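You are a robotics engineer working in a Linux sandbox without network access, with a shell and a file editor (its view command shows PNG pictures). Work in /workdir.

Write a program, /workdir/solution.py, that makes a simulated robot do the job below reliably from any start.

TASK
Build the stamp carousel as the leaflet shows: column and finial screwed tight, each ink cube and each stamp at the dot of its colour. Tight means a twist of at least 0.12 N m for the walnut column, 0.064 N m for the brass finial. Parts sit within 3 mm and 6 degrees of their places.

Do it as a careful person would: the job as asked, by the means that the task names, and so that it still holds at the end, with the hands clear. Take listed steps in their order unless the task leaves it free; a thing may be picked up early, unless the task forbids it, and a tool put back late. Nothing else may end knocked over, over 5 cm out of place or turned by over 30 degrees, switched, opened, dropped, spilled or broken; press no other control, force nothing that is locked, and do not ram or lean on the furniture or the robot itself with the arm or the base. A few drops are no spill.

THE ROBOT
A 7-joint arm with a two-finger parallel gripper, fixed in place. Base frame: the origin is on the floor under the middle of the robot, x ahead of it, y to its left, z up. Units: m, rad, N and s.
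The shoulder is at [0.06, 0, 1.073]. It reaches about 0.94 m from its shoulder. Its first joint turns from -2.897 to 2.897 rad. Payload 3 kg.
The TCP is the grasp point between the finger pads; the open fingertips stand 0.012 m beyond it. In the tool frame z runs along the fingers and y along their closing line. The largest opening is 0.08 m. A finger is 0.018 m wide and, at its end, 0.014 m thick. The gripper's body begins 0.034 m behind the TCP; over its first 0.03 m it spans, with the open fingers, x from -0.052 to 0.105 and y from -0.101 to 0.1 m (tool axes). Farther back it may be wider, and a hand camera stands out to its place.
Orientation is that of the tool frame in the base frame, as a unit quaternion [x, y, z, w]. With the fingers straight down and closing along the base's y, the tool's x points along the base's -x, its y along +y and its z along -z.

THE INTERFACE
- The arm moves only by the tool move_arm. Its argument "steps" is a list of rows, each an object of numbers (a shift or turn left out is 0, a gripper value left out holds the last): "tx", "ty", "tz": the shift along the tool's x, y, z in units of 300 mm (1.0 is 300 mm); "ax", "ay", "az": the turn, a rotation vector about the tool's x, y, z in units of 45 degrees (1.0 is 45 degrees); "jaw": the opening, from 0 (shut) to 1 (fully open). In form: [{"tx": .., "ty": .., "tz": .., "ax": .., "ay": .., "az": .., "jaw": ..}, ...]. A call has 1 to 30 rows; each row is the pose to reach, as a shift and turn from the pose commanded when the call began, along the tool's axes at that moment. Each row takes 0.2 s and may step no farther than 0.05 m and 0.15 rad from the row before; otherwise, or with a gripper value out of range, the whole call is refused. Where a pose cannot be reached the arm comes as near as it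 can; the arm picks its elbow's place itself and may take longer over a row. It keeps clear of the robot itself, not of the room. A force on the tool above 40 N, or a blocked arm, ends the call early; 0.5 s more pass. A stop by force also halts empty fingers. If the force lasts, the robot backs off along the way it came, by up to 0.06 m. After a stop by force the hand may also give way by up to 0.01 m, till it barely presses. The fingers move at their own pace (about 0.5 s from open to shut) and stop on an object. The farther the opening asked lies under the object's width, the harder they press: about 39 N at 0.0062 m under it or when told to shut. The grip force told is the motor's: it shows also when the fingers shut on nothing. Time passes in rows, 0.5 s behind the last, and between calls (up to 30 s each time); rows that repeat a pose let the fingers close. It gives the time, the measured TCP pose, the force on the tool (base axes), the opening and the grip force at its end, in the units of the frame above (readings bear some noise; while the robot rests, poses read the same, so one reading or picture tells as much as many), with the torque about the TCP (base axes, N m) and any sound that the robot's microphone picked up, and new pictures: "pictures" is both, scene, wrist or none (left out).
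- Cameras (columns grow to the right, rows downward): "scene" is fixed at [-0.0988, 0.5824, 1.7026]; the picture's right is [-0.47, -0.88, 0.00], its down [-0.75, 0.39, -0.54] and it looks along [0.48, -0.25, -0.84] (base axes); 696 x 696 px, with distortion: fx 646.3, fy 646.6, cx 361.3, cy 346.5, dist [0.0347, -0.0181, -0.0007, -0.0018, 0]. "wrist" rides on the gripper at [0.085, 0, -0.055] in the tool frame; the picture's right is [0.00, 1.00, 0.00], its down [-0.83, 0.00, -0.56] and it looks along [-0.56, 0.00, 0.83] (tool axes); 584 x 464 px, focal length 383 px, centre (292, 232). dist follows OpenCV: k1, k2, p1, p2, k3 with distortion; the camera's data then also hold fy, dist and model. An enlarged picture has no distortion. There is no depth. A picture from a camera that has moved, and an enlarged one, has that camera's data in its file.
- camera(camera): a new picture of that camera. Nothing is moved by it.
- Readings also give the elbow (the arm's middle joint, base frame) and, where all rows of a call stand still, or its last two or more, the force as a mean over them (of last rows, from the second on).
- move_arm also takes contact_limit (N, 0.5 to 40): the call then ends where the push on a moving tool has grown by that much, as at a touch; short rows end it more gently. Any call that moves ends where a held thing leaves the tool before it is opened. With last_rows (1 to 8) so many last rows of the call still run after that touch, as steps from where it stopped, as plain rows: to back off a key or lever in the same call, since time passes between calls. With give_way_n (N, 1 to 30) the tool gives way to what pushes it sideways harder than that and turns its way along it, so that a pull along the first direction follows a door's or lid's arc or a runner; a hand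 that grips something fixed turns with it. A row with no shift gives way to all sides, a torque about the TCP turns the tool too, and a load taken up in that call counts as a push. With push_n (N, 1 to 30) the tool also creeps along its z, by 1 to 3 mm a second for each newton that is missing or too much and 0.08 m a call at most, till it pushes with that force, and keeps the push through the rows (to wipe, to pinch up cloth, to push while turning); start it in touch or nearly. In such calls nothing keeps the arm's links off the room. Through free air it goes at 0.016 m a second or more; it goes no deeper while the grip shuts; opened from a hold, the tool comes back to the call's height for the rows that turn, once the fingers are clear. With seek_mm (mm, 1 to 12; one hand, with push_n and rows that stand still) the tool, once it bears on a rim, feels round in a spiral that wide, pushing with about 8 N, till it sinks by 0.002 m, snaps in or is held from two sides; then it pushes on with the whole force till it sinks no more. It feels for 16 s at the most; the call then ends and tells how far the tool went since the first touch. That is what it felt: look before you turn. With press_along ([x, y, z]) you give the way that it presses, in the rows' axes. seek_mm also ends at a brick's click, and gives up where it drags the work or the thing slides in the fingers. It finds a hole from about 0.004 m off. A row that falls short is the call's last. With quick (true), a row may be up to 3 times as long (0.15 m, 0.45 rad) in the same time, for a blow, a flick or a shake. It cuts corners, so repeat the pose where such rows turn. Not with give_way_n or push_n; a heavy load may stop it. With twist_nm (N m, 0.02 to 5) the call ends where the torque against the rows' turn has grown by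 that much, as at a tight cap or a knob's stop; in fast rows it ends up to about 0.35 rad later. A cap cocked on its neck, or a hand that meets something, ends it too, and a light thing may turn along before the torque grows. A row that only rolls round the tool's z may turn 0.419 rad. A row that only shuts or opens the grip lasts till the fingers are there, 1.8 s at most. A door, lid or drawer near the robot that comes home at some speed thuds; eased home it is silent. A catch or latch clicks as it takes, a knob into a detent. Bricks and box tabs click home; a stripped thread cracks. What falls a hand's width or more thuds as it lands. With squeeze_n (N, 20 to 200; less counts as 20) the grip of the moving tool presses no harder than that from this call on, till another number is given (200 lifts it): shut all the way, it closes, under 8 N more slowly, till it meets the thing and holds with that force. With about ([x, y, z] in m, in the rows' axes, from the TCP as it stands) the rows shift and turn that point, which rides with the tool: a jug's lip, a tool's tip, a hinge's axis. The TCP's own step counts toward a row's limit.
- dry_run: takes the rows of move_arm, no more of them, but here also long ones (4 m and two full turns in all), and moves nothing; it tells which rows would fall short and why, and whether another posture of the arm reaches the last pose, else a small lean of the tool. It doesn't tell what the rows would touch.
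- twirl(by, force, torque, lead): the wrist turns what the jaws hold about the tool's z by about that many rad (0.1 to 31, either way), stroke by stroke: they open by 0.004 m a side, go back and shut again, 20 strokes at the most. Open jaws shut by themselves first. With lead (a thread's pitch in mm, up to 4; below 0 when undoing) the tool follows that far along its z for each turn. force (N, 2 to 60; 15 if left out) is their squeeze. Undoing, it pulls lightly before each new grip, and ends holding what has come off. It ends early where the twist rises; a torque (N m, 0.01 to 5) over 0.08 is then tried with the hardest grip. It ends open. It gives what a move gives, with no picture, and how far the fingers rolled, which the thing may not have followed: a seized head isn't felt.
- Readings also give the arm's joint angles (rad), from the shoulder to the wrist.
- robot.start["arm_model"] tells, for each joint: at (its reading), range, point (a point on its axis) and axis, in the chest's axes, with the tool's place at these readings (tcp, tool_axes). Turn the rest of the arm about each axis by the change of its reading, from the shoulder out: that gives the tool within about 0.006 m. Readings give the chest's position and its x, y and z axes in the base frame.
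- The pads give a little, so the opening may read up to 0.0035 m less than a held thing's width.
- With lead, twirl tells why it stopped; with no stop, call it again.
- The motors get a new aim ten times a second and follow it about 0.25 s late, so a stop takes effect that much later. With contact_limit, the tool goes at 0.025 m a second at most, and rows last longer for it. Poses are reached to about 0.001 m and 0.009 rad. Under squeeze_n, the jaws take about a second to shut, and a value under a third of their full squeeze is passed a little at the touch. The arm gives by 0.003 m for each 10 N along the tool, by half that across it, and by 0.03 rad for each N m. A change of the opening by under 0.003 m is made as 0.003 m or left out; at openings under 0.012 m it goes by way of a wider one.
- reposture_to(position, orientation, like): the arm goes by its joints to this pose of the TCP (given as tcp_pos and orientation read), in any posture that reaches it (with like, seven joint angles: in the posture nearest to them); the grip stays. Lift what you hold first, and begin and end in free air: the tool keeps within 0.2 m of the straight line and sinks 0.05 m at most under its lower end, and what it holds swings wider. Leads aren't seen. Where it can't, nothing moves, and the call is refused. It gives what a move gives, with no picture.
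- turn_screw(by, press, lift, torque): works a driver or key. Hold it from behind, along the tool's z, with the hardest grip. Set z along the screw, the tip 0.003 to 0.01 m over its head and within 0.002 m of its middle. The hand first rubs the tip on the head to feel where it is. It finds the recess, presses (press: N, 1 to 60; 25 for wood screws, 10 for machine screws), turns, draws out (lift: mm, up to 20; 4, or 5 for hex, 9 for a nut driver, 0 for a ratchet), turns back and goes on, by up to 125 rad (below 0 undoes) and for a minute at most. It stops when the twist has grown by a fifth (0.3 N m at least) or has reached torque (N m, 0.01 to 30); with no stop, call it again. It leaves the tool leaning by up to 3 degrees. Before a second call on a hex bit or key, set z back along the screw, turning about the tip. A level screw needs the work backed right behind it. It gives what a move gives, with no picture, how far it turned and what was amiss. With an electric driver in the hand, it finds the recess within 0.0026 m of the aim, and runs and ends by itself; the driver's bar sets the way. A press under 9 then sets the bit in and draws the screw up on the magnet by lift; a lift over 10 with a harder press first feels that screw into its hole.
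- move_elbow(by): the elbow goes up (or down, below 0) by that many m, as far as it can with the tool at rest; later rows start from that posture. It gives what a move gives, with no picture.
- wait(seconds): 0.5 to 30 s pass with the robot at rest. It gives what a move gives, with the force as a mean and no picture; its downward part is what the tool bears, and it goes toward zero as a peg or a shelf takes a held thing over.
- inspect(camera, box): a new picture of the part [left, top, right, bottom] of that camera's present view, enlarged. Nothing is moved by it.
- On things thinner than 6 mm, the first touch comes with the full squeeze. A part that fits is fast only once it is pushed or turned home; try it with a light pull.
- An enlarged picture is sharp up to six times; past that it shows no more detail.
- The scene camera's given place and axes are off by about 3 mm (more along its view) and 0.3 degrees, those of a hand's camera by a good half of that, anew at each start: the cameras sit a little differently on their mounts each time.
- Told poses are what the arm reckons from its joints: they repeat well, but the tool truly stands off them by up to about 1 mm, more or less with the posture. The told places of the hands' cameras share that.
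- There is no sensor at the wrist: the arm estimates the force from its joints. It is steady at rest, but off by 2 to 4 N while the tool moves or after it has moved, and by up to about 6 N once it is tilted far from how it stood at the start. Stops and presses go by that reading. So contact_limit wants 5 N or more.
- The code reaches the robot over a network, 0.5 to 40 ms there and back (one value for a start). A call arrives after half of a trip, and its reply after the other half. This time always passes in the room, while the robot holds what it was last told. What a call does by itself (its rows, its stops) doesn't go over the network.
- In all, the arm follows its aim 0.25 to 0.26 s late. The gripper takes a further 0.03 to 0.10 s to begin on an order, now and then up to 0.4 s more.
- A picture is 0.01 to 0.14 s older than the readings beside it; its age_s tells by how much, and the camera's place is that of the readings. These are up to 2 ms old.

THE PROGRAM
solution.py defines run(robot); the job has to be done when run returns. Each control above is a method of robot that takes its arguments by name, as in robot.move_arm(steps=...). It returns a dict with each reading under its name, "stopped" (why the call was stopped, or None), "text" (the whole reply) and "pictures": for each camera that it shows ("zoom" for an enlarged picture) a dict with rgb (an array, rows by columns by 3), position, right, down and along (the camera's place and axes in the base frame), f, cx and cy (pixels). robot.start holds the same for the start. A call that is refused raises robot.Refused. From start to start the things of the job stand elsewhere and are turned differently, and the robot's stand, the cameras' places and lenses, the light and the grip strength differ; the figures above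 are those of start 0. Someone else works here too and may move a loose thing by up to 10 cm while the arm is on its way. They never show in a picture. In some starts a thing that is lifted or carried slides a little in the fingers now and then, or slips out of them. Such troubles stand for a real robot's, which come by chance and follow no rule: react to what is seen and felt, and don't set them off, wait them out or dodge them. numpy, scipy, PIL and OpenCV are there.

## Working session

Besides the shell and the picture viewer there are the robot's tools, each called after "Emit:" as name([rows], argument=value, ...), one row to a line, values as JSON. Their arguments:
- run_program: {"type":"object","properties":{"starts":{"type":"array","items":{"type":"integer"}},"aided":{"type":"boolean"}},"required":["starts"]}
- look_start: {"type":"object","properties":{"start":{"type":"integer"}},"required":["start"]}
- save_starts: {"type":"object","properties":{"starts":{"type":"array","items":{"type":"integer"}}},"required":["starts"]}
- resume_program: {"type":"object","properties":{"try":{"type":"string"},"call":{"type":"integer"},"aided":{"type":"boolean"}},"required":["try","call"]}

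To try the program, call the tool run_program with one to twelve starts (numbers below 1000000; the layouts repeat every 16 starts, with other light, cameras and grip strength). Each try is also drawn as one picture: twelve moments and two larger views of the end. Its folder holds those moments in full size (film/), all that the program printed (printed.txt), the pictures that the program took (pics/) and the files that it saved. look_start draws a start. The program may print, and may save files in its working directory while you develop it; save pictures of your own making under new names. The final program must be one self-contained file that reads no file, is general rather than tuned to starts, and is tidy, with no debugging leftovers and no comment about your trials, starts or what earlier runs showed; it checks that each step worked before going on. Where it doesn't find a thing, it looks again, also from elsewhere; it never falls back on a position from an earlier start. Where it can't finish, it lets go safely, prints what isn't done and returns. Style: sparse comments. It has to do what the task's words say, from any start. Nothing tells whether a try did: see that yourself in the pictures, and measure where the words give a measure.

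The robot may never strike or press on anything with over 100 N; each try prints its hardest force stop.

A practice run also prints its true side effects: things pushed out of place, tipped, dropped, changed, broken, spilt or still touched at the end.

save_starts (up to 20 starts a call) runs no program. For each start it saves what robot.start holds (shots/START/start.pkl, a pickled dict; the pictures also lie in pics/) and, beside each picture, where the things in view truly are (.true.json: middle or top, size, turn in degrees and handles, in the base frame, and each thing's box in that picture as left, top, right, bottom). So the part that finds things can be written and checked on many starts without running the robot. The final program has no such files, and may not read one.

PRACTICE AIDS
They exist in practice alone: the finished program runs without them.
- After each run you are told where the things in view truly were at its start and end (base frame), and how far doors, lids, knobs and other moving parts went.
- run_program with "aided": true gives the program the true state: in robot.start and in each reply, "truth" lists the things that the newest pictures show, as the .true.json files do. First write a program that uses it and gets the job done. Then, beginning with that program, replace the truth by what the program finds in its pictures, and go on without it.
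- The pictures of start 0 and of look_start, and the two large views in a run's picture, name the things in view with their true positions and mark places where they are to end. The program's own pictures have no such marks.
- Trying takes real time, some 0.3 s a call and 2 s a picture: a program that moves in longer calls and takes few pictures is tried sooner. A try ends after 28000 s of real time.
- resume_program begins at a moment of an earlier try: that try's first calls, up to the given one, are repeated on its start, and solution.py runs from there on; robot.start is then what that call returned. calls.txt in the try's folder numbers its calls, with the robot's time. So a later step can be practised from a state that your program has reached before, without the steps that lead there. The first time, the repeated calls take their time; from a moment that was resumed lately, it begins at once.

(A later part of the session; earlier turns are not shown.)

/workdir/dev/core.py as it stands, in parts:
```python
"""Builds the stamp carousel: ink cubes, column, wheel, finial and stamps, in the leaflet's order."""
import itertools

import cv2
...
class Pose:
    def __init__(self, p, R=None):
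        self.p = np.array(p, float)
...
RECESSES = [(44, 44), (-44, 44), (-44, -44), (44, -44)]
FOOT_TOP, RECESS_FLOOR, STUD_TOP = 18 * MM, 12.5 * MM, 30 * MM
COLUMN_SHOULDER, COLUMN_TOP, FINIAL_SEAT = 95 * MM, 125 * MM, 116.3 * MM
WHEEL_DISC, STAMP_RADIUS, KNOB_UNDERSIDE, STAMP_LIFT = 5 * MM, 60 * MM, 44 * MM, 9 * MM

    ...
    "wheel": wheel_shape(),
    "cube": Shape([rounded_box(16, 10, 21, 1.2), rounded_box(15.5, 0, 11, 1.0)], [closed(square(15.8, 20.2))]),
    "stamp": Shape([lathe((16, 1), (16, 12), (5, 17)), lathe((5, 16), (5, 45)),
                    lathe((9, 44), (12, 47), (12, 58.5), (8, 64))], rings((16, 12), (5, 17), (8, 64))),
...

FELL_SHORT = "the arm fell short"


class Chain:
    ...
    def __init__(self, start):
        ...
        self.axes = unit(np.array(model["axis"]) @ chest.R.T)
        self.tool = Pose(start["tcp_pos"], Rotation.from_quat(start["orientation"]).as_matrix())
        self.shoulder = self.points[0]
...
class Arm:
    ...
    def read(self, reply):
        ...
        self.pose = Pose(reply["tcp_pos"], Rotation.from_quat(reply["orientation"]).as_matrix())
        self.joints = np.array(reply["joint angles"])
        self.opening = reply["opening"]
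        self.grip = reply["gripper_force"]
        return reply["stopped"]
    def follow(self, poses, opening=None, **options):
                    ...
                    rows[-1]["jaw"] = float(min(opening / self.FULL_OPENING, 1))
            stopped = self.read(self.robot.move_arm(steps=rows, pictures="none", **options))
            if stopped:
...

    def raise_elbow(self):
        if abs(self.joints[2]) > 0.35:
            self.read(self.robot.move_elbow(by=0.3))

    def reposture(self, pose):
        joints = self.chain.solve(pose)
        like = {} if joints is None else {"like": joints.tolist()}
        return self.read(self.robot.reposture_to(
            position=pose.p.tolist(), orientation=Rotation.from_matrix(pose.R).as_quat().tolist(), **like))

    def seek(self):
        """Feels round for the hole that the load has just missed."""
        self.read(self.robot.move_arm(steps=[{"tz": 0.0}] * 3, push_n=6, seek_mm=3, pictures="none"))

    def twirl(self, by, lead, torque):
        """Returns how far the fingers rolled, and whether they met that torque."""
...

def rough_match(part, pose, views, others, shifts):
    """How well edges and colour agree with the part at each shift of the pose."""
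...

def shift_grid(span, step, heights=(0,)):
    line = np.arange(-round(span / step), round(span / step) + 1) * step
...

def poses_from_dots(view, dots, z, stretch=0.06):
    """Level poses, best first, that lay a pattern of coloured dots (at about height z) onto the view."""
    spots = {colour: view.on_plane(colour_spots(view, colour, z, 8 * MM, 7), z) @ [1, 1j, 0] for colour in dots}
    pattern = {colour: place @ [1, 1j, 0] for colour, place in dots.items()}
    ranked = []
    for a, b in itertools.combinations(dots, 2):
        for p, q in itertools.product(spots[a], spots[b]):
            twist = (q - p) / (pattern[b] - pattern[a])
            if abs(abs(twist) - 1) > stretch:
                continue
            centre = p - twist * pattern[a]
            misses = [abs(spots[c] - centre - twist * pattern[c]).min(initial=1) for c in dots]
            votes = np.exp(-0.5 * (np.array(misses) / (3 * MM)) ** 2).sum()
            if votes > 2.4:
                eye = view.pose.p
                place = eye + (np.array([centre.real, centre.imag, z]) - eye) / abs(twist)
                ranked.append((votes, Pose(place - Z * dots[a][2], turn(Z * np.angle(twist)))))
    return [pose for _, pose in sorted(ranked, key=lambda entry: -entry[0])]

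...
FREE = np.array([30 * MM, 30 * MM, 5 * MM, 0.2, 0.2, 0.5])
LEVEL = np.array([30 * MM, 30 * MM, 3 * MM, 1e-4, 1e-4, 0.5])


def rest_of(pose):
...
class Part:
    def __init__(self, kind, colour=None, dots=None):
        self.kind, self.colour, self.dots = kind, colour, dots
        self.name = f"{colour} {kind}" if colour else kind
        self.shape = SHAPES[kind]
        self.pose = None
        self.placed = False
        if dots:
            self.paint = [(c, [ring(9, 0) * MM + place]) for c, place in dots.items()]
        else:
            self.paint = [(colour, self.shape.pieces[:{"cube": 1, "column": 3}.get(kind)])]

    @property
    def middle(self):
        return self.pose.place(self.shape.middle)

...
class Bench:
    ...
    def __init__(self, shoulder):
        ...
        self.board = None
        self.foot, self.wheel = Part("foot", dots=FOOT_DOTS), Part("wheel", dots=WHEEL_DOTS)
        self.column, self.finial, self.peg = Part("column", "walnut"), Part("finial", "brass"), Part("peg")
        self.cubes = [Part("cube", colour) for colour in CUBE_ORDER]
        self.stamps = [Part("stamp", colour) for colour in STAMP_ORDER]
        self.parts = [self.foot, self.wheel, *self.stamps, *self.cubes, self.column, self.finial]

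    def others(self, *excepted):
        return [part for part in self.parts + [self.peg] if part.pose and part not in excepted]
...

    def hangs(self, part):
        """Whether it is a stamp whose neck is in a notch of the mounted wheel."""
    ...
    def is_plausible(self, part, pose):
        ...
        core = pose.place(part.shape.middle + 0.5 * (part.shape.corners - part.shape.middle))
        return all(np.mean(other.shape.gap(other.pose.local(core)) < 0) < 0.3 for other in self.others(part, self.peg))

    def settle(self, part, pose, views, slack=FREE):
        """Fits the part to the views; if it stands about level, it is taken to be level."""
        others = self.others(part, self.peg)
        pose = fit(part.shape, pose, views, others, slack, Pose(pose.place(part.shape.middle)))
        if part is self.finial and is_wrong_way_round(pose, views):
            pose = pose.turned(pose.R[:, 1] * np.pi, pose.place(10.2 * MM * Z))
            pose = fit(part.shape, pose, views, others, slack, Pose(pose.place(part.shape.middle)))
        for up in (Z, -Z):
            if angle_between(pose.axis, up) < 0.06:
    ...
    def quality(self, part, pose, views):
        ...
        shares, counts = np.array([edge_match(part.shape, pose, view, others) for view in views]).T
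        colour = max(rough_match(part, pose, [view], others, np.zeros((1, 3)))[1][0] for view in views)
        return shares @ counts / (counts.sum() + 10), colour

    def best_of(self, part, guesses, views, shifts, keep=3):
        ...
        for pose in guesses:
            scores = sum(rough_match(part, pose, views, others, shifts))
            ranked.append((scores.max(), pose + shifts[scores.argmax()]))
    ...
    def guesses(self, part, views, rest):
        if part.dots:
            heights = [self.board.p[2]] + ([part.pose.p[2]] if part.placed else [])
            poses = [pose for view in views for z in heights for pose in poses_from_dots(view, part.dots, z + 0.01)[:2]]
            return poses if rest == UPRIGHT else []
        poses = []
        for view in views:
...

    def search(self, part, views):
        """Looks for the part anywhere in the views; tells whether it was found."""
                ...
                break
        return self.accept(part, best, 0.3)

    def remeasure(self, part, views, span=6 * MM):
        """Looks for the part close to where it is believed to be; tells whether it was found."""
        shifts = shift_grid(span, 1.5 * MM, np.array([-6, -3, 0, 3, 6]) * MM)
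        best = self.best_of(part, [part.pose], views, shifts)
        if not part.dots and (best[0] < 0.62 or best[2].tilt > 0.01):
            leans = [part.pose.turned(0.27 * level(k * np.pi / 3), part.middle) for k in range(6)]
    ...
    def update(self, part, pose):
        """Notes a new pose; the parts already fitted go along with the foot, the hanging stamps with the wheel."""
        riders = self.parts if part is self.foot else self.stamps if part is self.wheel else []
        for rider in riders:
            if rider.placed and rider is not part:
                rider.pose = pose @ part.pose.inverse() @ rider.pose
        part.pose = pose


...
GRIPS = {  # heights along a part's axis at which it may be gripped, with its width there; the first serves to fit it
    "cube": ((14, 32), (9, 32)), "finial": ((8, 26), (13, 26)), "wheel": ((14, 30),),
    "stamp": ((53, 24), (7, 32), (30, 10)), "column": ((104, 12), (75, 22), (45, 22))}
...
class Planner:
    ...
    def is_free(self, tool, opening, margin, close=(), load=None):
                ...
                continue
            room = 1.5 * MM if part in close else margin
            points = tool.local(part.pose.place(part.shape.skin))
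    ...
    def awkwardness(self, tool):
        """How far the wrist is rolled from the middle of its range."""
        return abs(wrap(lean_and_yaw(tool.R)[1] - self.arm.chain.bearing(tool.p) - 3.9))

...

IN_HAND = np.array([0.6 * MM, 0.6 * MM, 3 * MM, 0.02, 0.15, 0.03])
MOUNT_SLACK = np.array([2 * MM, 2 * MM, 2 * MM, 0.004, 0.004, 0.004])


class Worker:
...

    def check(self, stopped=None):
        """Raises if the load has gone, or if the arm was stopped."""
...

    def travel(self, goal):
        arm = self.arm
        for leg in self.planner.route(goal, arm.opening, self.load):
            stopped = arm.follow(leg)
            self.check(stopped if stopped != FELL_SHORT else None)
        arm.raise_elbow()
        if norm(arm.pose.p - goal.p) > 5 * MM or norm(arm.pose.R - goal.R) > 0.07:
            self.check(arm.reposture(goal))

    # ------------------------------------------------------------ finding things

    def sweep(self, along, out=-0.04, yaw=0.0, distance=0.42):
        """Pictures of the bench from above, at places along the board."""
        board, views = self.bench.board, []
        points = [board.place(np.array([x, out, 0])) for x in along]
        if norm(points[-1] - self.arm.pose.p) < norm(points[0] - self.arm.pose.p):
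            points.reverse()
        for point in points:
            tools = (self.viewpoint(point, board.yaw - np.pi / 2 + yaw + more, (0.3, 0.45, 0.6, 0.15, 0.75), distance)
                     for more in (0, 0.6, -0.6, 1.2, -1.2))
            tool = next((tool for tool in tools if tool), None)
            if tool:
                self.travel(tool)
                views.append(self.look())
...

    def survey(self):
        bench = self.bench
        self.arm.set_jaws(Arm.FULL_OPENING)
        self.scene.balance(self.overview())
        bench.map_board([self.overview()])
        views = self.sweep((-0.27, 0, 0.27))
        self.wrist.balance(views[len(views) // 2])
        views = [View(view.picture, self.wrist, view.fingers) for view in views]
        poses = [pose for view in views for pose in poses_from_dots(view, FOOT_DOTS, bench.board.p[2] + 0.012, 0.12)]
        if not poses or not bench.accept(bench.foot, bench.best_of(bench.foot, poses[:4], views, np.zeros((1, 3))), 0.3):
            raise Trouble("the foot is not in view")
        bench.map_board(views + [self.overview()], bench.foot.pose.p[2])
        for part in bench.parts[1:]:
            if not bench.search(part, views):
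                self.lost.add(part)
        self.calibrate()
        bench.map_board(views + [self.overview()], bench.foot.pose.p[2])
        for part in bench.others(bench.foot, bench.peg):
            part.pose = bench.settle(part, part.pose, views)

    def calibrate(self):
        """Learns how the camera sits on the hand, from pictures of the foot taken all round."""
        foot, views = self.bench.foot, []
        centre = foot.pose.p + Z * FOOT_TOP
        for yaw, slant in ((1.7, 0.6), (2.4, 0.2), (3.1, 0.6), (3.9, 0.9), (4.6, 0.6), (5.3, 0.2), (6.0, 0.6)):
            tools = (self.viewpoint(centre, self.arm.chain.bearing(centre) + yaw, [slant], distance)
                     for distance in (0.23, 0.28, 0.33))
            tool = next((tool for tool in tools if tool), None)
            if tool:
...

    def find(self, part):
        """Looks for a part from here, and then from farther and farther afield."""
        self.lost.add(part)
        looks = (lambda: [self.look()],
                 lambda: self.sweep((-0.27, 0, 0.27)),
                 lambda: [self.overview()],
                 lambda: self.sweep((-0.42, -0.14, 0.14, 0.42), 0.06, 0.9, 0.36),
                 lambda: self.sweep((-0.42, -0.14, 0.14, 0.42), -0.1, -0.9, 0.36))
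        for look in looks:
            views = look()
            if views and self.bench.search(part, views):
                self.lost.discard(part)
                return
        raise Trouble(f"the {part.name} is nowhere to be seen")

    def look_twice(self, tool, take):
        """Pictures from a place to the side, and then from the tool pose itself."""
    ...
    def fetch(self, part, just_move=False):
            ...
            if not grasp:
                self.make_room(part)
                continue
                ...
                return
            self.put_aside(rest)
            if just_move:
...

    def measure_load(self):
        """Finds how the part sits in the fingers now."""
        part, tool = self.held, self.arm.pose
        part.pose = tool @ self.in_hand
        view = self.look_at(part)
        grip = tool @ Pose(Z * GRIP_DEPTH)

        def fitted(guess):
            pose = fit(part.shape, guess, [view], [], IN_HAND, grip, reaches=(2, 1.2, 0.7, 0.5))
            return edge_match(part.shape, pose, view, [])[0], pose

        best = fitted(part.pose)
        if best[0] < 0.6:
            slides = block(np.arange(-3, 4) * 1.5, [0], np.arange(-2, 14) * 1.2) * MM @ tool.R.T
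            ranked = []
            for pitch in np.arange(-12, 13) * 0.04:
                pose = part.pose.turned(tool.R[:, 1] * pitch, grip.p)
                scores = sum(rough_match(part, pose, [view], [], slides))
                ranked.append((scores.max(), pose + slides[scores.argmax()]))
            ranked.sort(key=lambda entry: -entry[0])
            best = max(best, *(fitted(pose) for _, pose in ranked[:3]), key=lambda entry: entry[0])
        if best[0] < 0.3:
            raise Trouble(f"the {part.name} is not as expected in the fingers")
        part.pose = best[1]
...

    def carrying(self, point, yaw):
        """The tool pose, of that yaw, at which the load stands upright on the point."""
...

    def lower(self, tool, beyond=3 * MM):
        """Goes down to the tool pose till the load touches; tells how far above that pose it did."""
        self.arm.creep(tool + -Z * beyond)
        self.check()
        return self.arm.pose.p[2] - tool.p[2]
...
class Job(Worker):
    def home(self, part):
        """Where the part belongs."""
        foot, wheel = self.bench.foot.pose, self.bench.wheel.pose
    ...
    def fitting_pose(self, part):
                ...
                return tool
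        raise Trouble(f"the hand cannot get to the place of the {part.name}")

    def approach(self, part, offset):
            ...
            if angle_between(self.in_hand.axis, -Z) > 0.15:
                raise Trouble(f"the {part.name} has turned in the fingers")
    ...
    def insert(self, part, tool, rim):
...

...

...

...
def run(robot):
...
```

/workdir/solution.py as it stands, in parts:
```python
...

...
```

View /tmp/m.jpg

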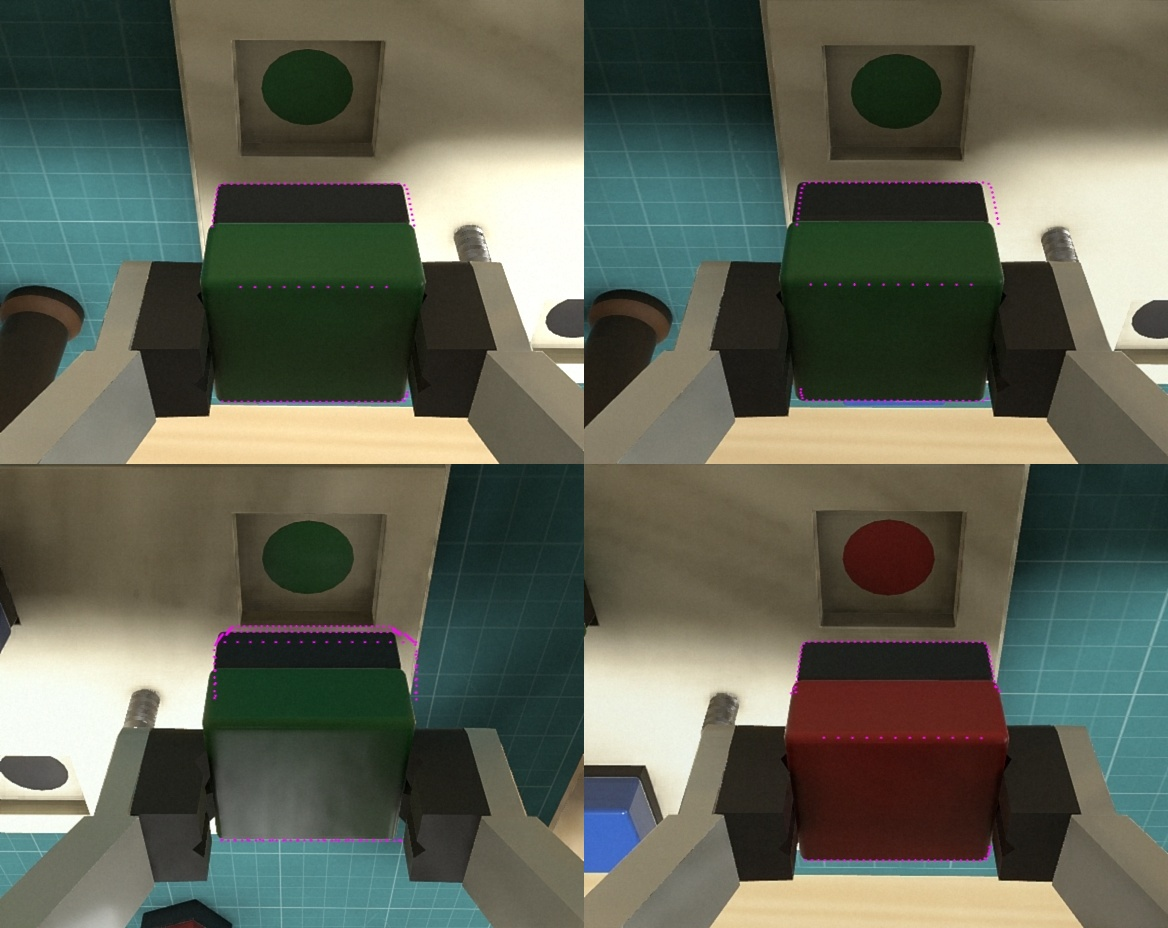

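```bash
cd /workdir/dev; cp -r src src_v1; python3 - <<'E'
import re
def sub(path, old, new, count=1):
    s=open(path).read(); assert s.count(old)>=1, (path, old); open(path,'w').write(s.replace(old,new) if count==0 else s.replace(old,new,count))
a='src/a_geometry.py'
sub(a,'''[closed(square(15.8, 20.2))]),''','''
                  [closed(square(15.8, 20.2)), closed(square(16, 10.8))]),''')
sub(a,'''rounded_box(15.5, 0, 11, 1.0)], \n''','''rounded_box(15.5, 0, 11, 1.0)],\n''')
sub(a,'44 * MM, 9 * MM','44 * MM, 13 * MM')
sub(a,'FOOT_TOP, RECESS_FLOOR, STUD_TOP = 18 * MM, 12.5 * MM, 30 * MM','FOOT_TOP, RECESS_FLOOR, CUBE_HEIGHT = 18 * MM, 12.5 * MM, 21 * MM')

b='src/b_arm.py'
sub(b,'''    def raise_elbow(self):
        if abs(self.joints[2]) > 0.35:
            self.read(self.robot.move_elbow(by=0.3))

''','')
sub(b,'''    def seek(self):
        """Feels round for the hole that the load has just missed."""
        self.read(self.robot.move_arm(steps=[{"tz": 0.0}] * 3, push_n=6, seek_mm=3, pictures="none"))

''','')

c='src/c_vision.py'
s=open(c).read()
i=s.index('def rough_match'); j=s.index('def shift_grid')
s=s[:i]+'''def colour_match(part, pose, view, others, moved):
    """How well the colours agree with the part's, for each of some moves across the picture."""
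    if part.dots:
        places = pose.place(np.array(list(part.dots.values())))
        seen = view.shows(places) & ~hidden_by(others, places, view.pose.p)
        patches = [(colour, view.project(place + ring(6, 0, n=12) * MM), 1 / seen.sum())
                   for colour, place in itertools.compress(zip(part.dots, places), seen)]
    else:
        inside = view.silhouette(part.coloured, pose)
        around = view.silhouette(part.coloured, pose, 5 * MM) - inside
        patches = [(part.colour, spread_pixels(inside), 1), (part.colour, spread_pixels(around), -0.7)]
    return sum((weight * sample(view.likeness(colour), pixels[:, None] + moved).mean(0)
                for colour, pixels, weight in patches if len(pixels)), np.zeros(len(moved)))


def rough_match(part, pose, views, others, shifts):
    """How well edges and colour agree with the part at each shift of the pose."""
    middle = pose.place(part.shape.middle)
    scores, weight = np.zeros(len(shifts)), 0.3
    for view in views:
        view = view.reduced(middle)
        points, _, normals = outline(view, part.shape, pose, others)
        if len(points) < 8:
            continue
        share = view.shows(pose.place(part.shape.corners)).mean()
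        moved = view.project(middle + shifts) - view.project(middle)
        some = slice(None, None, len(points) // 70 + 1)
        strength = view.edge_strength(view.project(points[some])[:, None] + moved, normals[some])
        edges = np.mean(strength / (strength + CLEAR_EDGE), axis=0)
        scores += share * (edges + colour_match(part, pose, view, others, moved))
        weight += share
    return scores / weight


'''+s[j:]
i=s.index('def poses_from_dots')
s=s[:i]+'''def poses_from_dots(view, dots, z, stretch=0.06):
    """Level poses at that height, best first, that lay a pattern of coloured dots onto the view."""
    spots = {colour: view.on_plane(colour_spots(view, colour, z, 8 * MM, 7), z + place[2]) @ [1, 1j, 0]
             for colour, place in dots.items()}
    pattern = {colour: place @ [1, 1j, 0] for colour, place in dots.items()}
    ranked = []
    for a, b in itertools.combinations(dots, 2):
        for p, q in itertools.product(spots[a], spots[b]):
            twist = (q - p) / (pattern[b] - pattern[a])
            if abs(abs(twist) - 1) > stretch:
                continue
            centre = p - twist * pattern[a]
            misses = [abs(spots[c] - centre - twist * pattern[c]).min(initial=1) for c in dots]
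            votes = np.exp(-0.5 * (np.array(misses) / (4 * MM)) ** 2).sum()
            if votes > 2.3:
                ranked.append((votes, Pose([centre.real, centre.imag, z], turn(Z * np.angle(twist)))))
    return [pose for _, pose in sorted(ranked, key=lambda entry: -entry[0])]
'''
open(c,'w').write(s)

d='src/d_bench.py'
sub(d,'''LEVEL = np.array([30 * MM, 30 * MM, 3 * MM, 1e-4, 1e-4, 0.5])
''','''LEVEL = np.array([30 * MM, 30 * MM, 3 * MM, 1e-4, 1e-4, 0.5])
PLANAR = np.array([30 * MM, 30 * MM, 1e-6, 1e-6, 1e-6, 0.5])
''')
sub(d,'''    def __init__(self, kind, colour=None, dots=None):
        self.kind, self.colour, self.dots = kind, colour, dots
        self.name = f"{colour} {kind}" if colour else kind
        self.shape = SHAPES[kind]
        self.pose = None
        self.placed = False
        if dots:
            self.paint = [(c, [ring(9, 0) * MM + place]) for c, place in dots.items()]
        else:
            self.paint = [(colour, self.shape.pieces[:{"cube": 1, "column": 3}.get(kind)])]

    @property
    def middle(self):
''','''    def __init__(self, kind, colour=None, cubes=()):
        self.kind, self.colour, self.cubes = kind, colour, cubes
        self.name = f"{colour} {kind}" if colour else kind
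        self.shape = SHAPES[kind]
        self.coloured = self.shape.pieces[:{"cube": 1, "column": 3}.get(kind)]
        self.pose = None
        self.placed = False

    @property
    def dots(self):
        """The coloured dots on it; a cube that covers a dot stands in for it."""
        if self.kind == "wheel":
            return WHEEL_DOTS
        return {cube.colour: FOOT_DOTS[cube.colour] + Z * CUBE_HEIGHT * cube.placed for cube in self.cubes}

    @property
    def middle(self):
''')
sub(d,'''        self.foot, self.wheel = Part("foot", dots=FOOT_DOTS), Part("wheel", dots=WHEEL_DOTS)
        self.column, self.finial, self.peg = Part("column", "walnut"), Part("finial", "brass"), Part("peg")
        self.cubes = [Part("cube", colour) for colour in CUBE_ORDER]
        self.stamps = [Part("stamp", colour) for colour in STAMP_ORDER]
''','''        self.cubes = [Part("cube", colour) for colour in CUBE_ORDER]
        self.stamps = [Part("stamp", colour) for colour in STAMP_ORDER]
        self.foot, self.wheel, self.peg = Part("foot", cubes=self.cubes), Part("wheel"), Part("peg")
        self.column, self.finial = Part("column", "walnut"), Part("finial", "brass")
''')
sub(d,'''        return all(np.mean(other.shape.gap(other.pose.local(core)) < 0) < 0.3 for other in self.others(part, self.peg))

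    def settle(self, part, pose, views, slack=FREE):
        """Fits the part to the views; if it stands about level, it is taken to be level."""
        others = self.others(part, self.peg)
        pose = fit(part.shape, pose, views, others, slack, Pose(pose.place(part.shape.middle)))
        if part is self.finial and is_wrong_way_round(pose, views):
            pose = pose.turned(pose.R[:, 1] * np.pi, pose.place(10.2 * MM * Z))
            pose = fit(part.shape, pose, views, others, slack, Pose(pose.place(part.shape.middle)))
''','''        return self.is_base(part) or all(np.mean(other.shape.gap(other.pose.local(core)) < 0) < 0.3
                                         for other in self.others(part, self.peg))

    def settle(self, part, pose, views):
        """Fits the part to the views; if it stands about level, it is taken to be level."""
        others = self.others(part, self.peg)
        if self.is_base(part):
            return fit(part.shape, pose, views, others, PLANAR)
        pose = fit(part.shape, pose, views, others, FREE, Pose(pose.place(part.shape.middle)))
        if part is self.finial and is_wrong_way_round(pose, views):
            pose = pose.turned(pose.R[:, 1] * np.pi, pose.place(10.2 * MM * Z))
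            pose = fit(part.shape, pose, views, others, FREE, Pose(pose.place(part.shape.middle)))
''')
sub(d,'''    def hangs(self, part):''','''    def is_base(self, part):
        """Whether it is the foot or the wheel, and known to stand level at its proper height."""
        return part.placed and bool(part.dots)

    def hangs(self, part):''')
sub(d,'''        colour = max(rough_match(part, pose, [view], others, np.zeros((1, 3)))[1][0] for view in views)
''','''        colour = max(colour_match(part, pose, view, others, np.zeros((1, 2)))[0] for view in views)
''')
sub(d,'scores = sum(rough_match(part, pose, views, others, shifts))','scores = rough_match(part, pose, views, others, shifts)')
sub(d,'''            heights = [self.board.p[2]] + ([part.pose.p[2]] if part.placed else [])
            poses = [pose for view in views for z in heights for pose in poses_from_dots(view, part.dots, z + 0.01)[:2]]
            return poses if rest == UPRIGHT else []
''','''            z = part.pose.p[2] if part.placed else self.board.p[2]
            return [pose for view in views if rest == UPRIGHT for pose in poses_from_dots(view, part.dots, z)[:2]]
''')
sub(d,'''    def search(self, part, views):''','''    def search(self, part, views, least=0.3):''')
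sub(d,'''        return self.accept(part, best, 0.3)

    def remeasure(self, part, views, span=6 * MM):
        """Looks for the part close to where it is believed to be; tells whether it was found."""
        shifts = shift_grid(span, 1.5 * MM, np.array([-6, -3, 0, 3, 6]) * MM)
        best = self.best_of(part, [part.pose], views, shifts)
''','''        return self.accept(part, best, least)

    def remeasure(self, part, views):
        """Looks for the part close to where it is believed to be; tells whether it was found."""
        shifts = shift_grid(6 * MM, 1.5 * MM, np.array([0] if self.is_base(part) else [-6, -3, 0, 3, 6]) * MM)
        best = self.best_of(part, [part.pose], views, shifts)
''')
sub(d,'''        """Notes a new pose; the parts already fitted go along with the foot, the hanging stamps with the wheel."""
        riders = self.parts if part is self.foot else self.stamps if part is self.wheel else []
        for rider in riders:
            if rider.placed and rider is not part:
                rider.pose = pose @ part.pose.inverse() @ rider.pose
        part.pose = pose
''','''        """Notes a new pose; what is fitted goes along with a base, but only the stamps turn with the wheel."""
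        for rider in self.fitted() if self.is_base(part) else ():
            if part is self.wheel and rider.kind != "stamp" and rider is not part:
                rider.pose = rider.pose + (pose.p - part.pose.p)
            elif rider is not part:
                rider.pose = pose @ part.pose.inverse() @ rider.pose
        part.pose = pose
''')

e='src/e_plan.py'
sub(e,'"wheel": ((14, 30),)','"wheel": ((13, 30),)')
sub(e,'room = 1.5 * MM if part in close else margin','room = 1 * MM if part in close else margin')

f='src/f_worker.py'
sub(f,'''IN_HAND = np.array([0.6 * MM, 0.6 * MM, 3 * MM, 0.02, 0.15, 0.03])
''','''SLIDING = np.array([0.2 * MM, 0.3 * MM, 3 * MM, 0.005, 0.004, 0.01])
PIVOTING = np.array([2 * MM, 0.3 * MM, 3 * MM, 0.02, 0.1, 0.02])
''')
s=open(f).read()
i=s.index('    def travel(self, goal):'); j=s.index('    # ------------------------------------------------------------ finding things')
s=s[:i]+'''    def travel(self, goal):
        arm = self.arm
        for twisted in (abs(arm.joints[2]) > 1 and not self.held, True):
            if twisted:
                self.unwind()
            for leg in self.planner.route(goal, arm.opening, self.load):
                stopped = arm.follow(leg)
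                self.check(stopped if stopped != FELL_SHORT else None)
                if stopped:
                    break
            if norm(arm.pose.p - goal.p) < 5 * MM and norm(arm.pose.R - goal.R) < 0.07:
                return
        raise Trouble(FELL_SHORT)

    def unwind(self):
        """Brings the arm back to its plain posture, high over the bench."""
        arm, z = self.arm, self.bench.board.p[2] + 0.33
        bearing = arm.chain.bearing(arm.pose.p)
        x, y, _ = arm.chain.shoulder + 0.5 * level(bearing)
        arm.move(arm.pose + Z * max(z - arm.pose.p[2], 0))
        self.check(arm.reposture(Pose([x, y, z], tool_down(bearing + HANDY_YAW))))

'''+s[j:]
i=s.index('    def survey(self):'); j=s.index('    def calibrate(self):')
s=s[:i]+'''    def survey(self):
        bench = self.bench
        self.arm.set_jaws(Arm.FULL_OPENING)
        self.scene.balance(self.overview())
        bench.map_board([self.overview()])
        views = self.sweep(WHOLE_BOARD)
        self.wrist.balance(views[len(views) // 2])
        views = [View(view.picture, self.wrist, view.fingers) for view in views]
        poses = [pose for view in views for pose in poses_from_dots(view, FOOT_DOTS, bench.board.p[2], 0.12)]
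        if not bench.accept(bench.foot, bench.best_of(bench.foot, poses[:4], views, np.zeros((1, 3))), 0.3):
            raise Trouble("the foot is not in view")
        bench.map_board(views + [self.overview()], bench.foot.pose.p[2])
        self.lost = {part for part in bench.parts[1:] if not bench.search(part, views)}
        self.calibrate()
        bench.map_board(views + [self.overview()], bench.foot.pose.p[2])
        for part in bench.others(bench.foot, bench.peg):
            part.pose = bench.settle(part, part.pose, views)
        bench.foot.placed = True

    def take_stock(self):
        """Looks anew where the loose parts are."""
        bench, views = self.bench, self.sweep(WHOLE_BOARD)
        for part in bench.parts:
            if not part.placed and views:
                found = part.pose and bench.remeasure(part, views) or bench.search(part, views)
                (self.lost.discard if found else self.lost.add)(part)

'''+s[j:]
i=s.index('    def find(self, part):'); j=s.index('    def look_twice(')
s=s[:i]+'''    def find(self, part):
        """Looks for a part from here, and then from farther and farther afield."""
        self.lost.add(part)
        looks = ((0.55, lambda: [self.look()]),
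                 (0.35, lambda: self.sweep(WHOLE_BOARD)),
                 (0.3, lambda: self.sweep((-0.42, -0.14, 0.14, 0.42), 0.06, 0.9, 0.36)),
                 (0.3, lambda: self.sweep((-0.42, -0.14, 0.14, 0.42), -0.1, -0.9, 0.36)),
                 (0.25, lambda: [self.overview()]))
        for least, look in looks:
            views = look()
            if views and self.bench.search(part, views, least):
                self.lost.discard(part)
                return
        raise Trouble(f"the {part.name} is nowhere to be seen")

'''+s[j:]
i=s.index('    def measure_load(self):'); j=s.index('    def carrying(')
s=s[:i]+'''    def measure_load(self):
        """Finds how the part sits in the fingers now: it may have slid down, or even have pivoted."""
        part, tool = self.held, self.arm.pose
        part.pose = tool @ self.in_hand
        view = self.look_at(part)
        grip, jaw_axis = tool @ Pose(Z * GRIP_DEPTH), tool.R[:, 1]
        down = unit(jaw_axis * jaw_axis[2] - Z)

        def best_fit(slides, pitches, slack, doubt):
            for slide, pitch in itertools.product(slides, pitches):
                pose = (part.pose + down * slide * MM).turned(jaw_axis * pitch, grip.p)
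                pose = fit(part.shape, pose, [view], [], slack, grip, reaches=(2, 1.2, 0.7, 0.5))
                yield edge_match(part.shape, pose, view, [])[0] - doubt - 0.004 * abs(slide), pose

        fits = list(best_fit((0, 3, 6, 9, -3), [0], SLIDING, 0))
        if max(score for score, _ in fits) < 0.65:
            fits += best_fit((0, 4, 8), np.arange(-5, 6) * 0.08, PIVOTING, 0.1)
        score, pose = max(fits, key=lambda entry: entry[0])
        if score < 0.3:
            raise Trouble(f"the {part.name} is not as expected in the fingers")
        part.pose, self.in_hand = pose, tool.inverse() @ pose

'''+s[j:]
s=s.replace('''MOUNT_SLACK = np.array([2 * MM, 2 * MM, 2 * MM, 0.004, 0.004, 0.004])
''','''MOUNT_SLACK = np.array([2 * MM, 2 * MM, 2 * MM, 0.004, 0.004, 0.004])
WHOLE_BOARD = (-0.27, 0, 0.27)
''')
s=s.replace('''    def lower(self, tool, beyond=3 * MM):
        """Goes down to the tool pose till the load touches; tells how far above that pose it did."""
        self.arm.creep(tool + -Z * beyond)
''','''    def lower(self, tool, beyond=3 * MM, force=6):
        """Goes down to the tool pose till the load touches; tells how far above that pose it did."""
        self.arm.creep(tool + -Z * beyond, force)
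''')
open(f,'w').write(s)
sub(e,'- self.arm.chain.bearing(tool.p) - 3.9))','- self.arm.chain.bearing(tool.p) - HANDY_YAW))')
sub(b,'''FELL_SHORT = "the arm fell short"
''','''FELL_SHORT = "the arm fell short"
HANDY_YAW = 3.9  # of the tool against the arm's bearing, with the wrist in the middle of its range
''')
E
cat > src/g_job.py <<'E'


# ---------------------------------------------------------------- the job

THREADS = {  # pitch in mm, twist to tighten with, height of the TCP on the part while tightening
    "column": (1.25, 0.2, 97 * MM), "finial": (1.0, 0.12, 15 * MM)}
THREAD_LENGTH = 5.5 * MM
PROBES = [np.zeros(3)] + [r * MM * level(k * 2.4) for k, r in enumerate(np.linspace(1, 2.6, 11))]


class Job(Worker):
    def home(self, part):
        """Where the part belongs."""
        foot, wheel = self.bench.foot.pose, self.bench.wheel.pose
        if part.kind == "cube":
            return foot @ Pose(FOOT_DOTS[part.colour] * [1, 1, 0] + Z * RECESS_FLOOR)
        if part.kind == "stamp":
            out = heading(WHEEL_DOTS[part.colour])
            return wheel @ Pose(level(out) * STAMP_RADIUS + Z * (WHEEL_DISC - KNOB_UNDERSIDE), turn(Z * out))
        if part.kind == "wheel":
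            return foot @ Pose(Z * (FOOT_TOP + COLUMN_SHOULDER), turn(Z * np.pi / 2))
        if part.kind == "finial":
            return wheel @ Pose(Z * (FINIAL_SEAT - COLUMN_SHOULDER))
        return foot @ Pose(Z * FOOT_TOP)

    def base_of(self, part):
        return self.bench.wheel if part.kind in ("stamp", "finial") else self.bench.foot

    def is_home(self, part, leeway=1):
        if part in self.lost:
            return False
        home = self.home(part)
        miss = (part.pose.p - home.p) / leeway
        twist = wrap(part.pose.yaw - home.yaw, np.pi / 2) if part.kind == "cube" else 0
        return norm(miss[:2]) < 2.3 * MM and abs(miss[2]) < 2.3 * MM and max(part.pose.tilt, abs(twist)) < 0.08 * leeway

    def confirm(self, *parts):
        """Looks from two sides which of the parts are at home; tells whether all are."""
        bench, base = self.bench, self.base_of(parts[0])
        for _ in range(2):
            middle = np.mean([self.home(part).place(part.shape.middle) for part in parts], axis=0)
            height = parts[0].shape.middle[2] + (0.08 if len(parts) == 1 else 0.13)
            views = self.look_twice(self.perch(middle + Z * height), self.look)
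            if bench.remeasure(base, views):
                break
            self.find(base)
        for part in parts:
            part.placed = False
            if not bench.remeasure(part, views):
                self.lost.add(part)
            elif self.is_home(part):
                part.placed = True
        return all(part.placed for part in parts)

    def fitting_yaw(self, part, liking=None):
        """A yaw of the tool at which it can take the load home."""
        home, planner = self.home(part), self.planner
        twist = -heading(tool_down(0) @ self.in_hand.R[:, 0])
        if part.kind == "cube":
            yaws = sorted(home.yaw + twist + np.arange(4) * np.pi / 2,
                          key=lambda yaw: planner.awkwardness(self.carrying(home.p, yaw)))
        elif part.kind == "stamp":
            yaws = home.yaw + np.array([0, 0.35, -0.35, 0.7, -0.7, np.pi])
        elif part.kind == "wheel":
            yaws = home.yaw + twist + np.array([0, 0.3, -0.3, 0.6, -0.6, 0.9, -0.9])
        else:
            yaws = self.arm.chain.bearing(home.p) + HANDY_YAW + np.array([0.7, 0, 1.4, -0.7])
        if liking is not None:
            yaws = sorted(yaws, key=lambda yaw: abs(wrap(yaw - liking)) > 0.15)
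        for margin, yaw in itertools.product((8 * MM, 3 * MM), yaws):
            tool = self.carrying(home.p, yaw)
            if planner.can_work(tool, Z * HOVER, self.grasp.opening, margin, self.bench.fitted(), self.load):
                return yaw
        raise Trouble(f"the hand cannot get to the place of the {part.name}")

    def approach(self, part, offset):
        """Brings the load near its place and measures both; returns the tool's yaw for fitting it."""
        base, yaw = self.base_of(part), self.fitting_yaw(part)
        for _ in range(3):
            before, liking = self.home(part).p, yaw
            self.travel(self.carrying(before + offset(yaw), yaw))
            self.measure_load()
            if angle_between(self.in_hand.axis, -Z) > 0.15:
                raise Trouble(f"the {part.name} has turned in the fingers")
            if not self.bench.remeasure(base, [self.look()]):
                self.lost.add(base)
                raise Trouble(f"the {base.name} is not where it was")
            yaw = self.fitting_yaw(part, liking)
            if norm(self.home(part).p - before) < 8 * MM and abs(wrap(yaw - liking)) < 0.2:
                return yaw
        raise Trouble(f"the {base.name} does not keep still")

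    def insert(self, part, yaw, seat, rim, force=6, is_in=lambda: True):
        """Lowers the load past a rim to a seat (heights over its home); where it is caught, tries a little aside."""
        arm = self.arm
        for shift in PROBES:
            tool = self.carrying(self.home(part).p + shift + Z * seat, yaw)
            above = tool + Z * (rim - seat + 4 * MM)
            self.check(arm.move(above, shift=0.01))
            self.check(arm.settle(above))
            if self.lower(tool, force=force) < 2 * MM and is_in():
                return
            self.check(arm.move(above, shift=0.01))
            self.measure_load()
        raise Trouble(f"the {part.name} does not go in")

    def seat_cube(self, cube):
        yaw = self.approach(cube, lambda yaw: Z * 45 * MM)
        self.insert(cube, yaw, 0, FOOT_TOP - RECESS_FLOOR)

    def mount_wheel(self, wheel):
        rim = COLUMN_TOP - COLUMN_SHOULDER
        yaw = self.approach(wheel, lambda yaw: Z * (rim + 20 * MM) - tool_down(yaw) @ [0.06, 0.085, 0])
        self.check(self.arm.move(self.carrying(self.home(wheel).p + Z * (rim + 20 * MM), yaw)))
        self.insert(wheel, yaw, 0, rim, force=10)

    def catch_thread(self):
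        """Gives the load a first part of a turn; tells whether it then withstands a light pull."""
        arm, part = self.arm, self.held
        pose, lead = arm.pose, THREADS[part.kind][0] * MM / (2 * np.pi)
        axis = pose.place(self.in_hand.p)
        self.check(arm.follow([pose.turned(-Z * a, axis) + -Z * a * lead for a in np.arange(1, 17) * 0.125]))
        turned = arm.pose
        if not arm.creep(turned + Z * 6 * MM, shift=1 * MM):
            return False
        self.check(arm.move(turned))
        return True

    def start_thread(self, part):
        yaw = self.approach(part, lambda yaw: Z * 40 * MM)
        self.insert(part, yaw, THREAD_LENGTH, 12 * MM, force=8, is_in=self.catch_thread)

    def tighten(self, part):
        arm = self.arm
        lead, torque, grip_height = THREADS[part.kind]
        home = self.home(part).p
        height, firm = np.clip(part.pose.p[2] - home[2], 0, THREAD_LENGTH), 0
        for _ in range(12):
            tool = Pose(home + Z * (height + grip_height), tool_down(arm.chain.bearing(home) + HANDY_YAW + 1))
            arm.set_jaws(42 * MM)
            self.travel(tool)
            self.check(arm.settle(tool))
            rolled, tight = arm.twirl(10, lead, torque)
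            height = max(height - rolled / (2 * np.pi) * lead * MM, 0)
            firm = firm + 1 if tight else 0
            if firm >= 2 and rolled < 0.4:
                arm.set_jaws(42 * MM)
                part.pose = Pose(home)
                return
        raise Trouble(f"the {part.name} does not get tight")

    def hang_stamp(self, stamp):
        arm = self.arm
        entry = self.home(stamp).R[:, 0] * 44 * MM + Z * STAMP_LIFT
        for _ in range(3):
            yaw = self.approach(stamp, lambda yaw: entry + Z * 30 * MM)
            tool = self.carrying(self.home(stamp).p, yaw)
            self.check(arm.move(tool + entry, shift=0.015))
            self.check(arm.settle(tool + entry))
            if not arm.creep(tool + Z * STAMP_LIFT, shift=4 * MM):
                self.check(arm.settle(tool + Z * STAMP_LIFT))
                self.lower(tool, beyond=0)
                return
            self.check()
            self.check(arm.move(tool + entry, shift=0.01))
        raise Trouble(f"the {stamp.name} does not go into its notch")

    def install(self, part):
        if self.base_of(part) in self.lost:
            self.find(self.base_of(part))
        if part.kind in THREADS:
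            if not self.is_home(part, leeway=3):
                self.fetch(part)
                self.start_thread(part)
                self.release()
            self.tighten(part)
        elif self.is_home(part, leeway=3) and self.confirm(part):
            return
        else:
            self.fetch(part)
            {"cube": self.seat_cube, "wheel": self.mount_wheel, "stamp": self.hang_stamp}[part.kind](part)
            self.release()
        self.withdraw()
        if not self.confirm(part):
            raise Trouble(f"the {part.name} is not in its place")

    def free_hand(self):
        """Sets down what is held, and rises."""
        arm = self.arm
        for rest in (UPRIGHT, ON_SIDE):
            with contextlib.suppress(Trouble):
                self.check()
                if self.held:
                    self.put_aside(rest)
        if self.held:
            self.travel(Pose(self.planner.free_spots(self.held)[0] + Z * 0.15, arm.pose.R))
            arm.creep(arm.pose + -Z * 0.15, shift=5 * MM)
            self.lost.add(self.held)
            self.release()
        arm.set_jaws(arm.opening + JAW_ROOM)
        arm.move(arm.pose + -0.05 * arm.pose.axis, shift=0.015)
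        arm.set_jaws(Arm.FULL_OPENING)

    def attempt(self, step, *arguments, tries=6):
        """Runs a step till it works; after each mishap the hand is freed and the bench is looked over."""
        for n in range(tries):
            try:
                if n and self.bench.foot.placed:
                    self.free_hand()
                    self.take_stock()
                step(*arguments)
                return True
            except (Trouble, self.robot.Refused) as trouble:
                print(f"Mishap: {trouble}")
        with contextlib.suppress(Trouble, self.robot.Refused):
            self.free_hand()
        return False

    def complete(self, parts):
        """Installs a group of parts, and makes sure that none was disturbed by the later ones."""
        for _ in range(3):
            done = [part.placed or self.attempt(self.install, part) for part in parts]
            if len(parts) == 1 or not all(done):
                break
            self.attempt(self.confirm, *parts, tries=2)
            if all(part.placed for part in parts):
                break
        return all(part.placed for part in parts)

    def build(self):
        """Returns the parts that are not in their places."""
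        bench = self.bench
        if self.attempt(self.survey):
            self.complete(bench.cubes)
            if all(self.complete([part]) for part in (bench.column, bench.wheel, bench.finial)):
                self.complete(bench.stamps)
            self.attempt(self.sweep, [0], tries=2)
        return [part.name for part in bench.parts[1:] if not part.placed]


def run(robot):
    missing = Job(robot).build()
    print("Not in place: " + ", ".join(missing) if missing else "The carousel is built.")
E
python3 - <<'E'
def sub(path, old, new):
    s=open(path).read(); assert s.count(old)==1, (path, old); open(path,'w').write(s.replace(old,new))
sub('src/a_geometry.py','import itertools\n','import contextlib\nimport itertools\n')
sub('src/f_worker.py','''    def check(self, stopped=None):''','''    def perch(self, point):
        """A tool pose at the point with the fingers down, turned as little from the present one as can be."""
        yaw = lean_and_yaw(self.arm.pose.R)[1]
        for more in sorted(np.arange(-5, 6) * 0.6, key=abs):
            if self.planner.can_stand(Pose(point, tool_down(yaw + more)), self.arm.opening):
                return Pose(point, tool_down(yaw + more))
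        raise Trouble("there is no place to look from")

    def check(self, stopped=None):''')
E
cat > tail.py <<'E'


# ================================================================ DEV ONLY
import time as _time, pickle as _pickle, traceback as _tb
np.set_printoptions(precision=1, suppress=True, linewidth=200)
_LOG = open("log.txt", "w", buffering=1)
_S = {"job": None, "truth": {}, "n": 0, "clock": 0, "last": None, "dump": []}
def _log(*a): print("%4d %6.1f" % (_S["n"], _S["clock"]), *a, file=_LOG)
def _tru(part):
    for n, t in _S["truth"].items():
        if n.split()[-1] == part.kind and (part.colour is None or n.split()[0] == part.colour): return t
def _desc(part, pose):
    if pose is None: return "None"
    m = pose.place(part.shape.middle); t = _tru(part)
    s = "%s t%.1f y%.1f" % (m * 1e3, np.degrees(pose.tilt), np.degrees(pose.yaw))
    return s + (" ERR %s tt%s" % ((m - t["centre"]) * 1e3, t["tilt"]) if t else "")
class _Robot:
    def __init__(s, r): s._r = r; s.start = r.start; s.Refused = r.Refused; s.take(r.start)
    def take(s, r):
        _S["clock"] = r.get("clock", _S["clock"])
        if r.get("truth"): _S["truth"].update({t["name"]: t for t in r["truth"]})
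    def __getattr__(s, n):
        def f(**k):
            try: r = getattr(s._r, n)(**k)
            except s._r.Refused as e: _log("REFUSED", n, e); raise
            _S["n"] += 1; s.take(r)
            for p in (r.get("pictures") or {}).values(): p["call"] = _S["n"]
            std = ("clock", "tcp_pos", "orientation", "contact_force", "torque", "opening", "gripper_force", "joint angles", "elbow", "chest", "stops so far", "mean force", "truth", "pic", "joints allow")
            ex = [l.replace("the force on the tool changed by as much as was asked", "TOUCH").split("; the commanded")[0][:170] for l in r["text"].split("\n") if l and not l.startswith(std)] if n not in ("camera", "inspect") else []
            if ex or n in ("reposture_to", "move_elbow"): _log("   ", n, np.array(r["tcp_pos"]) * 1e3, "F", r["contact_force"], "op", r["opening"], ex, "q", np.round(r["joint angles"], 1))
            return r
        return f
def _wrap(cls, name, post=None, pre=None):
    f = getattr(cls, name)
    def g(self, *a, **k):
        if pre: pre(self, *a, **k)
        r = f(self, *a, **k)
        if post: post(self, r, *a, **k)
        return r
    setattr(cls, name, g)
def _draw(tag, part, pose, views, others):
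    ims = []
    for v in views[:3]:
        im = v.picture["rgb"].copy()
        if pose is not None:
            for x, y in v.project(outline(v, part.shape, pose, others)[0]): cv2.circle(im, (int(x * 8), int(y * 8)), 5, (255, 0, 255), -1, cv2.LINE_AA, 3)
        ims.append(cv2.resize(im, (584, 464)))
    cv2.imwrite("v%04d_%s_%s.jpg" % (_S["n"], tag, part.name.replace(" ", "_")), np.hstack(ims)[..., ::-1])
def _pp(p): return p and (p.p, p.R)
def _state(kind, part, views):
    j = _S["job"]; b = j.bench
    e = dict(kind=kind, n=_S["n"], part=part.name, board=_pp(b.board), shoulder=b.shoulder, parts={p.name: (_pp(p.pose), p.placed) for p in b.parts + [b.peg]},
             cams={c.name: (c.gains, _pp(c.correction)) for c in (j.wrist, j.scene)}, truth=dict(_S["truth"]), tool=_pp(j.arm.pose), in_hand=_pp(j.in_hand),
             views=[dict({k: x for k, x in v.picture.items() if k != "rgb"}, cam=v.camera.name, fingers=v.fingers and (v.fingers[0], _pp(v.fingers[1]))) for v in views])
    with open("dump.pkl", "ab") as f: _pickle.dump(e, f)
_wrap(Job, "__init__", post=lambda s, r, *a: _S.update(job=s))
_wrap(Bench, "accept", pre=lambda s, part, found, least: (_log("  see", part.name, "e%.2f c%.2f" % found[:2], _desc(part, found[2])), _S.update(last=found[2])))
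_wrap(Bench, "remeasure", pre=lambda s, part, views: _state("rem", part, views), post=lambda s, r, part, views, **k: _draw("rem" if r else "REMFAIL", part, _S["last"] or part.pose, views, s.others(part, s.peg)))
_wrap(Bench, "search", pre=lambda s, part, views, *a: _state("search", part, views), post=lambda s, r, part, views, *a: (_S["n"] > 40 or not r) and _draw("search" if r else "SEARCHFAIL", part, _S["last"], views, s.others(part, s.peg)))
_wrap(Worker, "look", post=lambda s, r, *a, **k: (_S.update(view=r), _S.pop("loading", 0) and _state("load", s.held, [r])))
_wrap(Worker, "measure_load", pre=lambda s: _S.update(ih=s.in_hand, loading=1), post=lambda s, r: (_log("  load", s.held.name, "e%.2f" % edge_match(s.held.shape, s.held.pose, _S["view"], [])[0], "d", (s.in_hand.p - _S["ih"].p) * 1e3, "rot", np.degrees(turn_vector(s.in_hand.R @ _S["ih"].R.T)), "p", s.in_hand.p * 1e3, _desc(s.held, s.held.pose).partition("ERR")[2]), _draw("load", s.held, s.held.pose, [_S["view"]], [])))
_wrap(Worker, "take", pre=lambda s, part, g: _log(" take", part.name, g.style[0], "pitch %.0f lean %.0f" % (np.degrees(g.style[1]), np.degrees(g.lean))), post=lambda s, r, *a: _log("  opening", s.arm.opening, s.arm.grip))
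_wrap(Worker, "lower", post=lambda s, r, *a, **k: _log("  lowered to %.1f" % (r * 1e3)))
_wrap(Worker, "put_aside", pre=lambda s, rest: _log(" put_aside", rest))
_wrap(Worker, "find", pre=lambda s, part: _log(" FIND", part.name))
_wrap(Worker, "unwind", pre=lambda s: _log(" UNWIND", s.arm.joints))
_wrap(Worker, "make_room", pre=lambda s, part: _log(" MAKE_ROOM", part.name))
_wrap(Worker, "calibrate", post=lambda s, r: _log(" mount", s.wrist.correction.p * 1e3, turn_vector(s.wrist.correction.R) * 1e3, _desc(s.bench.foot, s.bench.foot.pose)))
_wrap(Job, "is_home", post=lambda s, r, part, leeway=1: leeway == 1 and part.pose and _log("  home?", r, part.name, s.home(part).local(part.pose.p) * 1e3))
_wrap(Job, "catch_thread", post=lambda s, r: _log("  caught", r))
_wrap(Job, "attempt", pre=lambda s, step, *a, **k: _log("STEP", step.__name__, *[getattr(p, "name", p) for p in a]))
_init = Trouble.__init__
def _ti(s, *a): _log("TROUBLE", *a); _init(s, *a)
Trouble.__init__ = _ti
_run = run
def run(robot):
    t = _time.process_time()
    try: _run(_Robot(robot))
    except Exception: _log(_tb.format_exc()); raise
    _log("END cpu %.0f" % (_time.process_time() - t))
E
cat > lg <<'E'
#!/bin/bash
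# lg RUN [from to]: condensed log
sed -e 's/  */ /g' -e 's/\[ /[/g' /workdir/runs/$1/log.txt | awk -v a=${2:-0} -v b=${3:-99999} '$1>=a && $1<=b' | grep -E -e "${G:-.}" | cut -c1-${W:-150}
E
./build.sh; python3 -m pyflakes core.py 2>/dev/null; python3 -c "import sys; sys.path.insert(0,'.'); import core"; cat t_survey.py | head -40
```

```text
from off import *
import pickle
sel=[int(a) for a in sys.argv[1:]]
for s,L,T in surveys():
    if sel and s not in sel: continue
    t0=time.time()
    cams={n:Camera(n,None) for n in('wrist','scene')}; B=Bench(np.array([.06,0,1.07]))
    for n,tag in(('wrist','survey'),('scene','scene')): cams[n].balance(mk([e for e in L['pics'] if e['tag']==tag][0],cams))
    V={tag:[mk(e,cams) for e in L['pics'] if e['tag']==tag] for tag in('survey','scene','calib')}
    B.map_board(V['scene'][:1]); tb=T['teal craft board']; print(s,'board',(B.board.p-[*tb['centre'][:2],.7495])*1e3,round(np.degrees(B.board.yaw)-tb['yaw'],1),end=' ')
    pose=[p for v in V['survey'] for p in poses_from_dots(v,FOOT_DOTS,B.board.p[2]+.012,.12)][0]
    tf=np.array([*T['carousel foot']['centre'][:2],.7495]); print('dots',(pose.p-tf)*1e3,end=' ')
    pose=B.settle(B.foot,pose,V['survey']); print('fit',(pose.p-tf)*1e3,end=' ')
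    pose=fit(B.foot.shape,pose,V['survey']+V['calib'],[],LEVEL,mount_slack=[2*MM]*3+[.004]*3,reaches=(4,4,3,2,1.2,.7)); B.foot.pose=pose
    c=cams['wrist'].correction; print('cal',(pose.p-tf)*1e3,'mount',c.p*1e3,turn_vector(c.R)*1e3)
    B.map_board(V['survey'],pose.p[2]); print('   board',(B.board.p-[*tb['centre'][:2],.7495])*1e3,round(np.degrees(B.board.yaw)-tb['yaw'],1),'footq',np.round(B.quality(B.foot,pose,V['calib']),2).tolist())
    for part in B.parts[1:]:
        t1=time.time(); e,c,pose=B.search(part,V['survey']); part.pose=pose; t=tru(T,part)
        err=(part.middle-t['centre'])*1e3 if pose else None
        if pose is None or norm(err)>2.5 or e<.55 or c<.35 or t['tilt'] or pose.tilt>.01: print('   %-13s e%.2f c%.2f'%(part.name,e,c),err,pose and round(np.degrees(pose.tilt)),t['tilt'],'%.1fs'%(time.time()-t1))
    print('   time %.0f'%(time.time()-t0))
    pickle.dump((cams,B.board,{p.name:p.pose for p in B.parts}),open(f'/tmp/sv{s}.pkl','wb'))
    mont([draw(v,[(p.shape,p.pose) for p in B.others()]) for v in V['survey']],3,path=f'/tmp/sv{s}.png')
```

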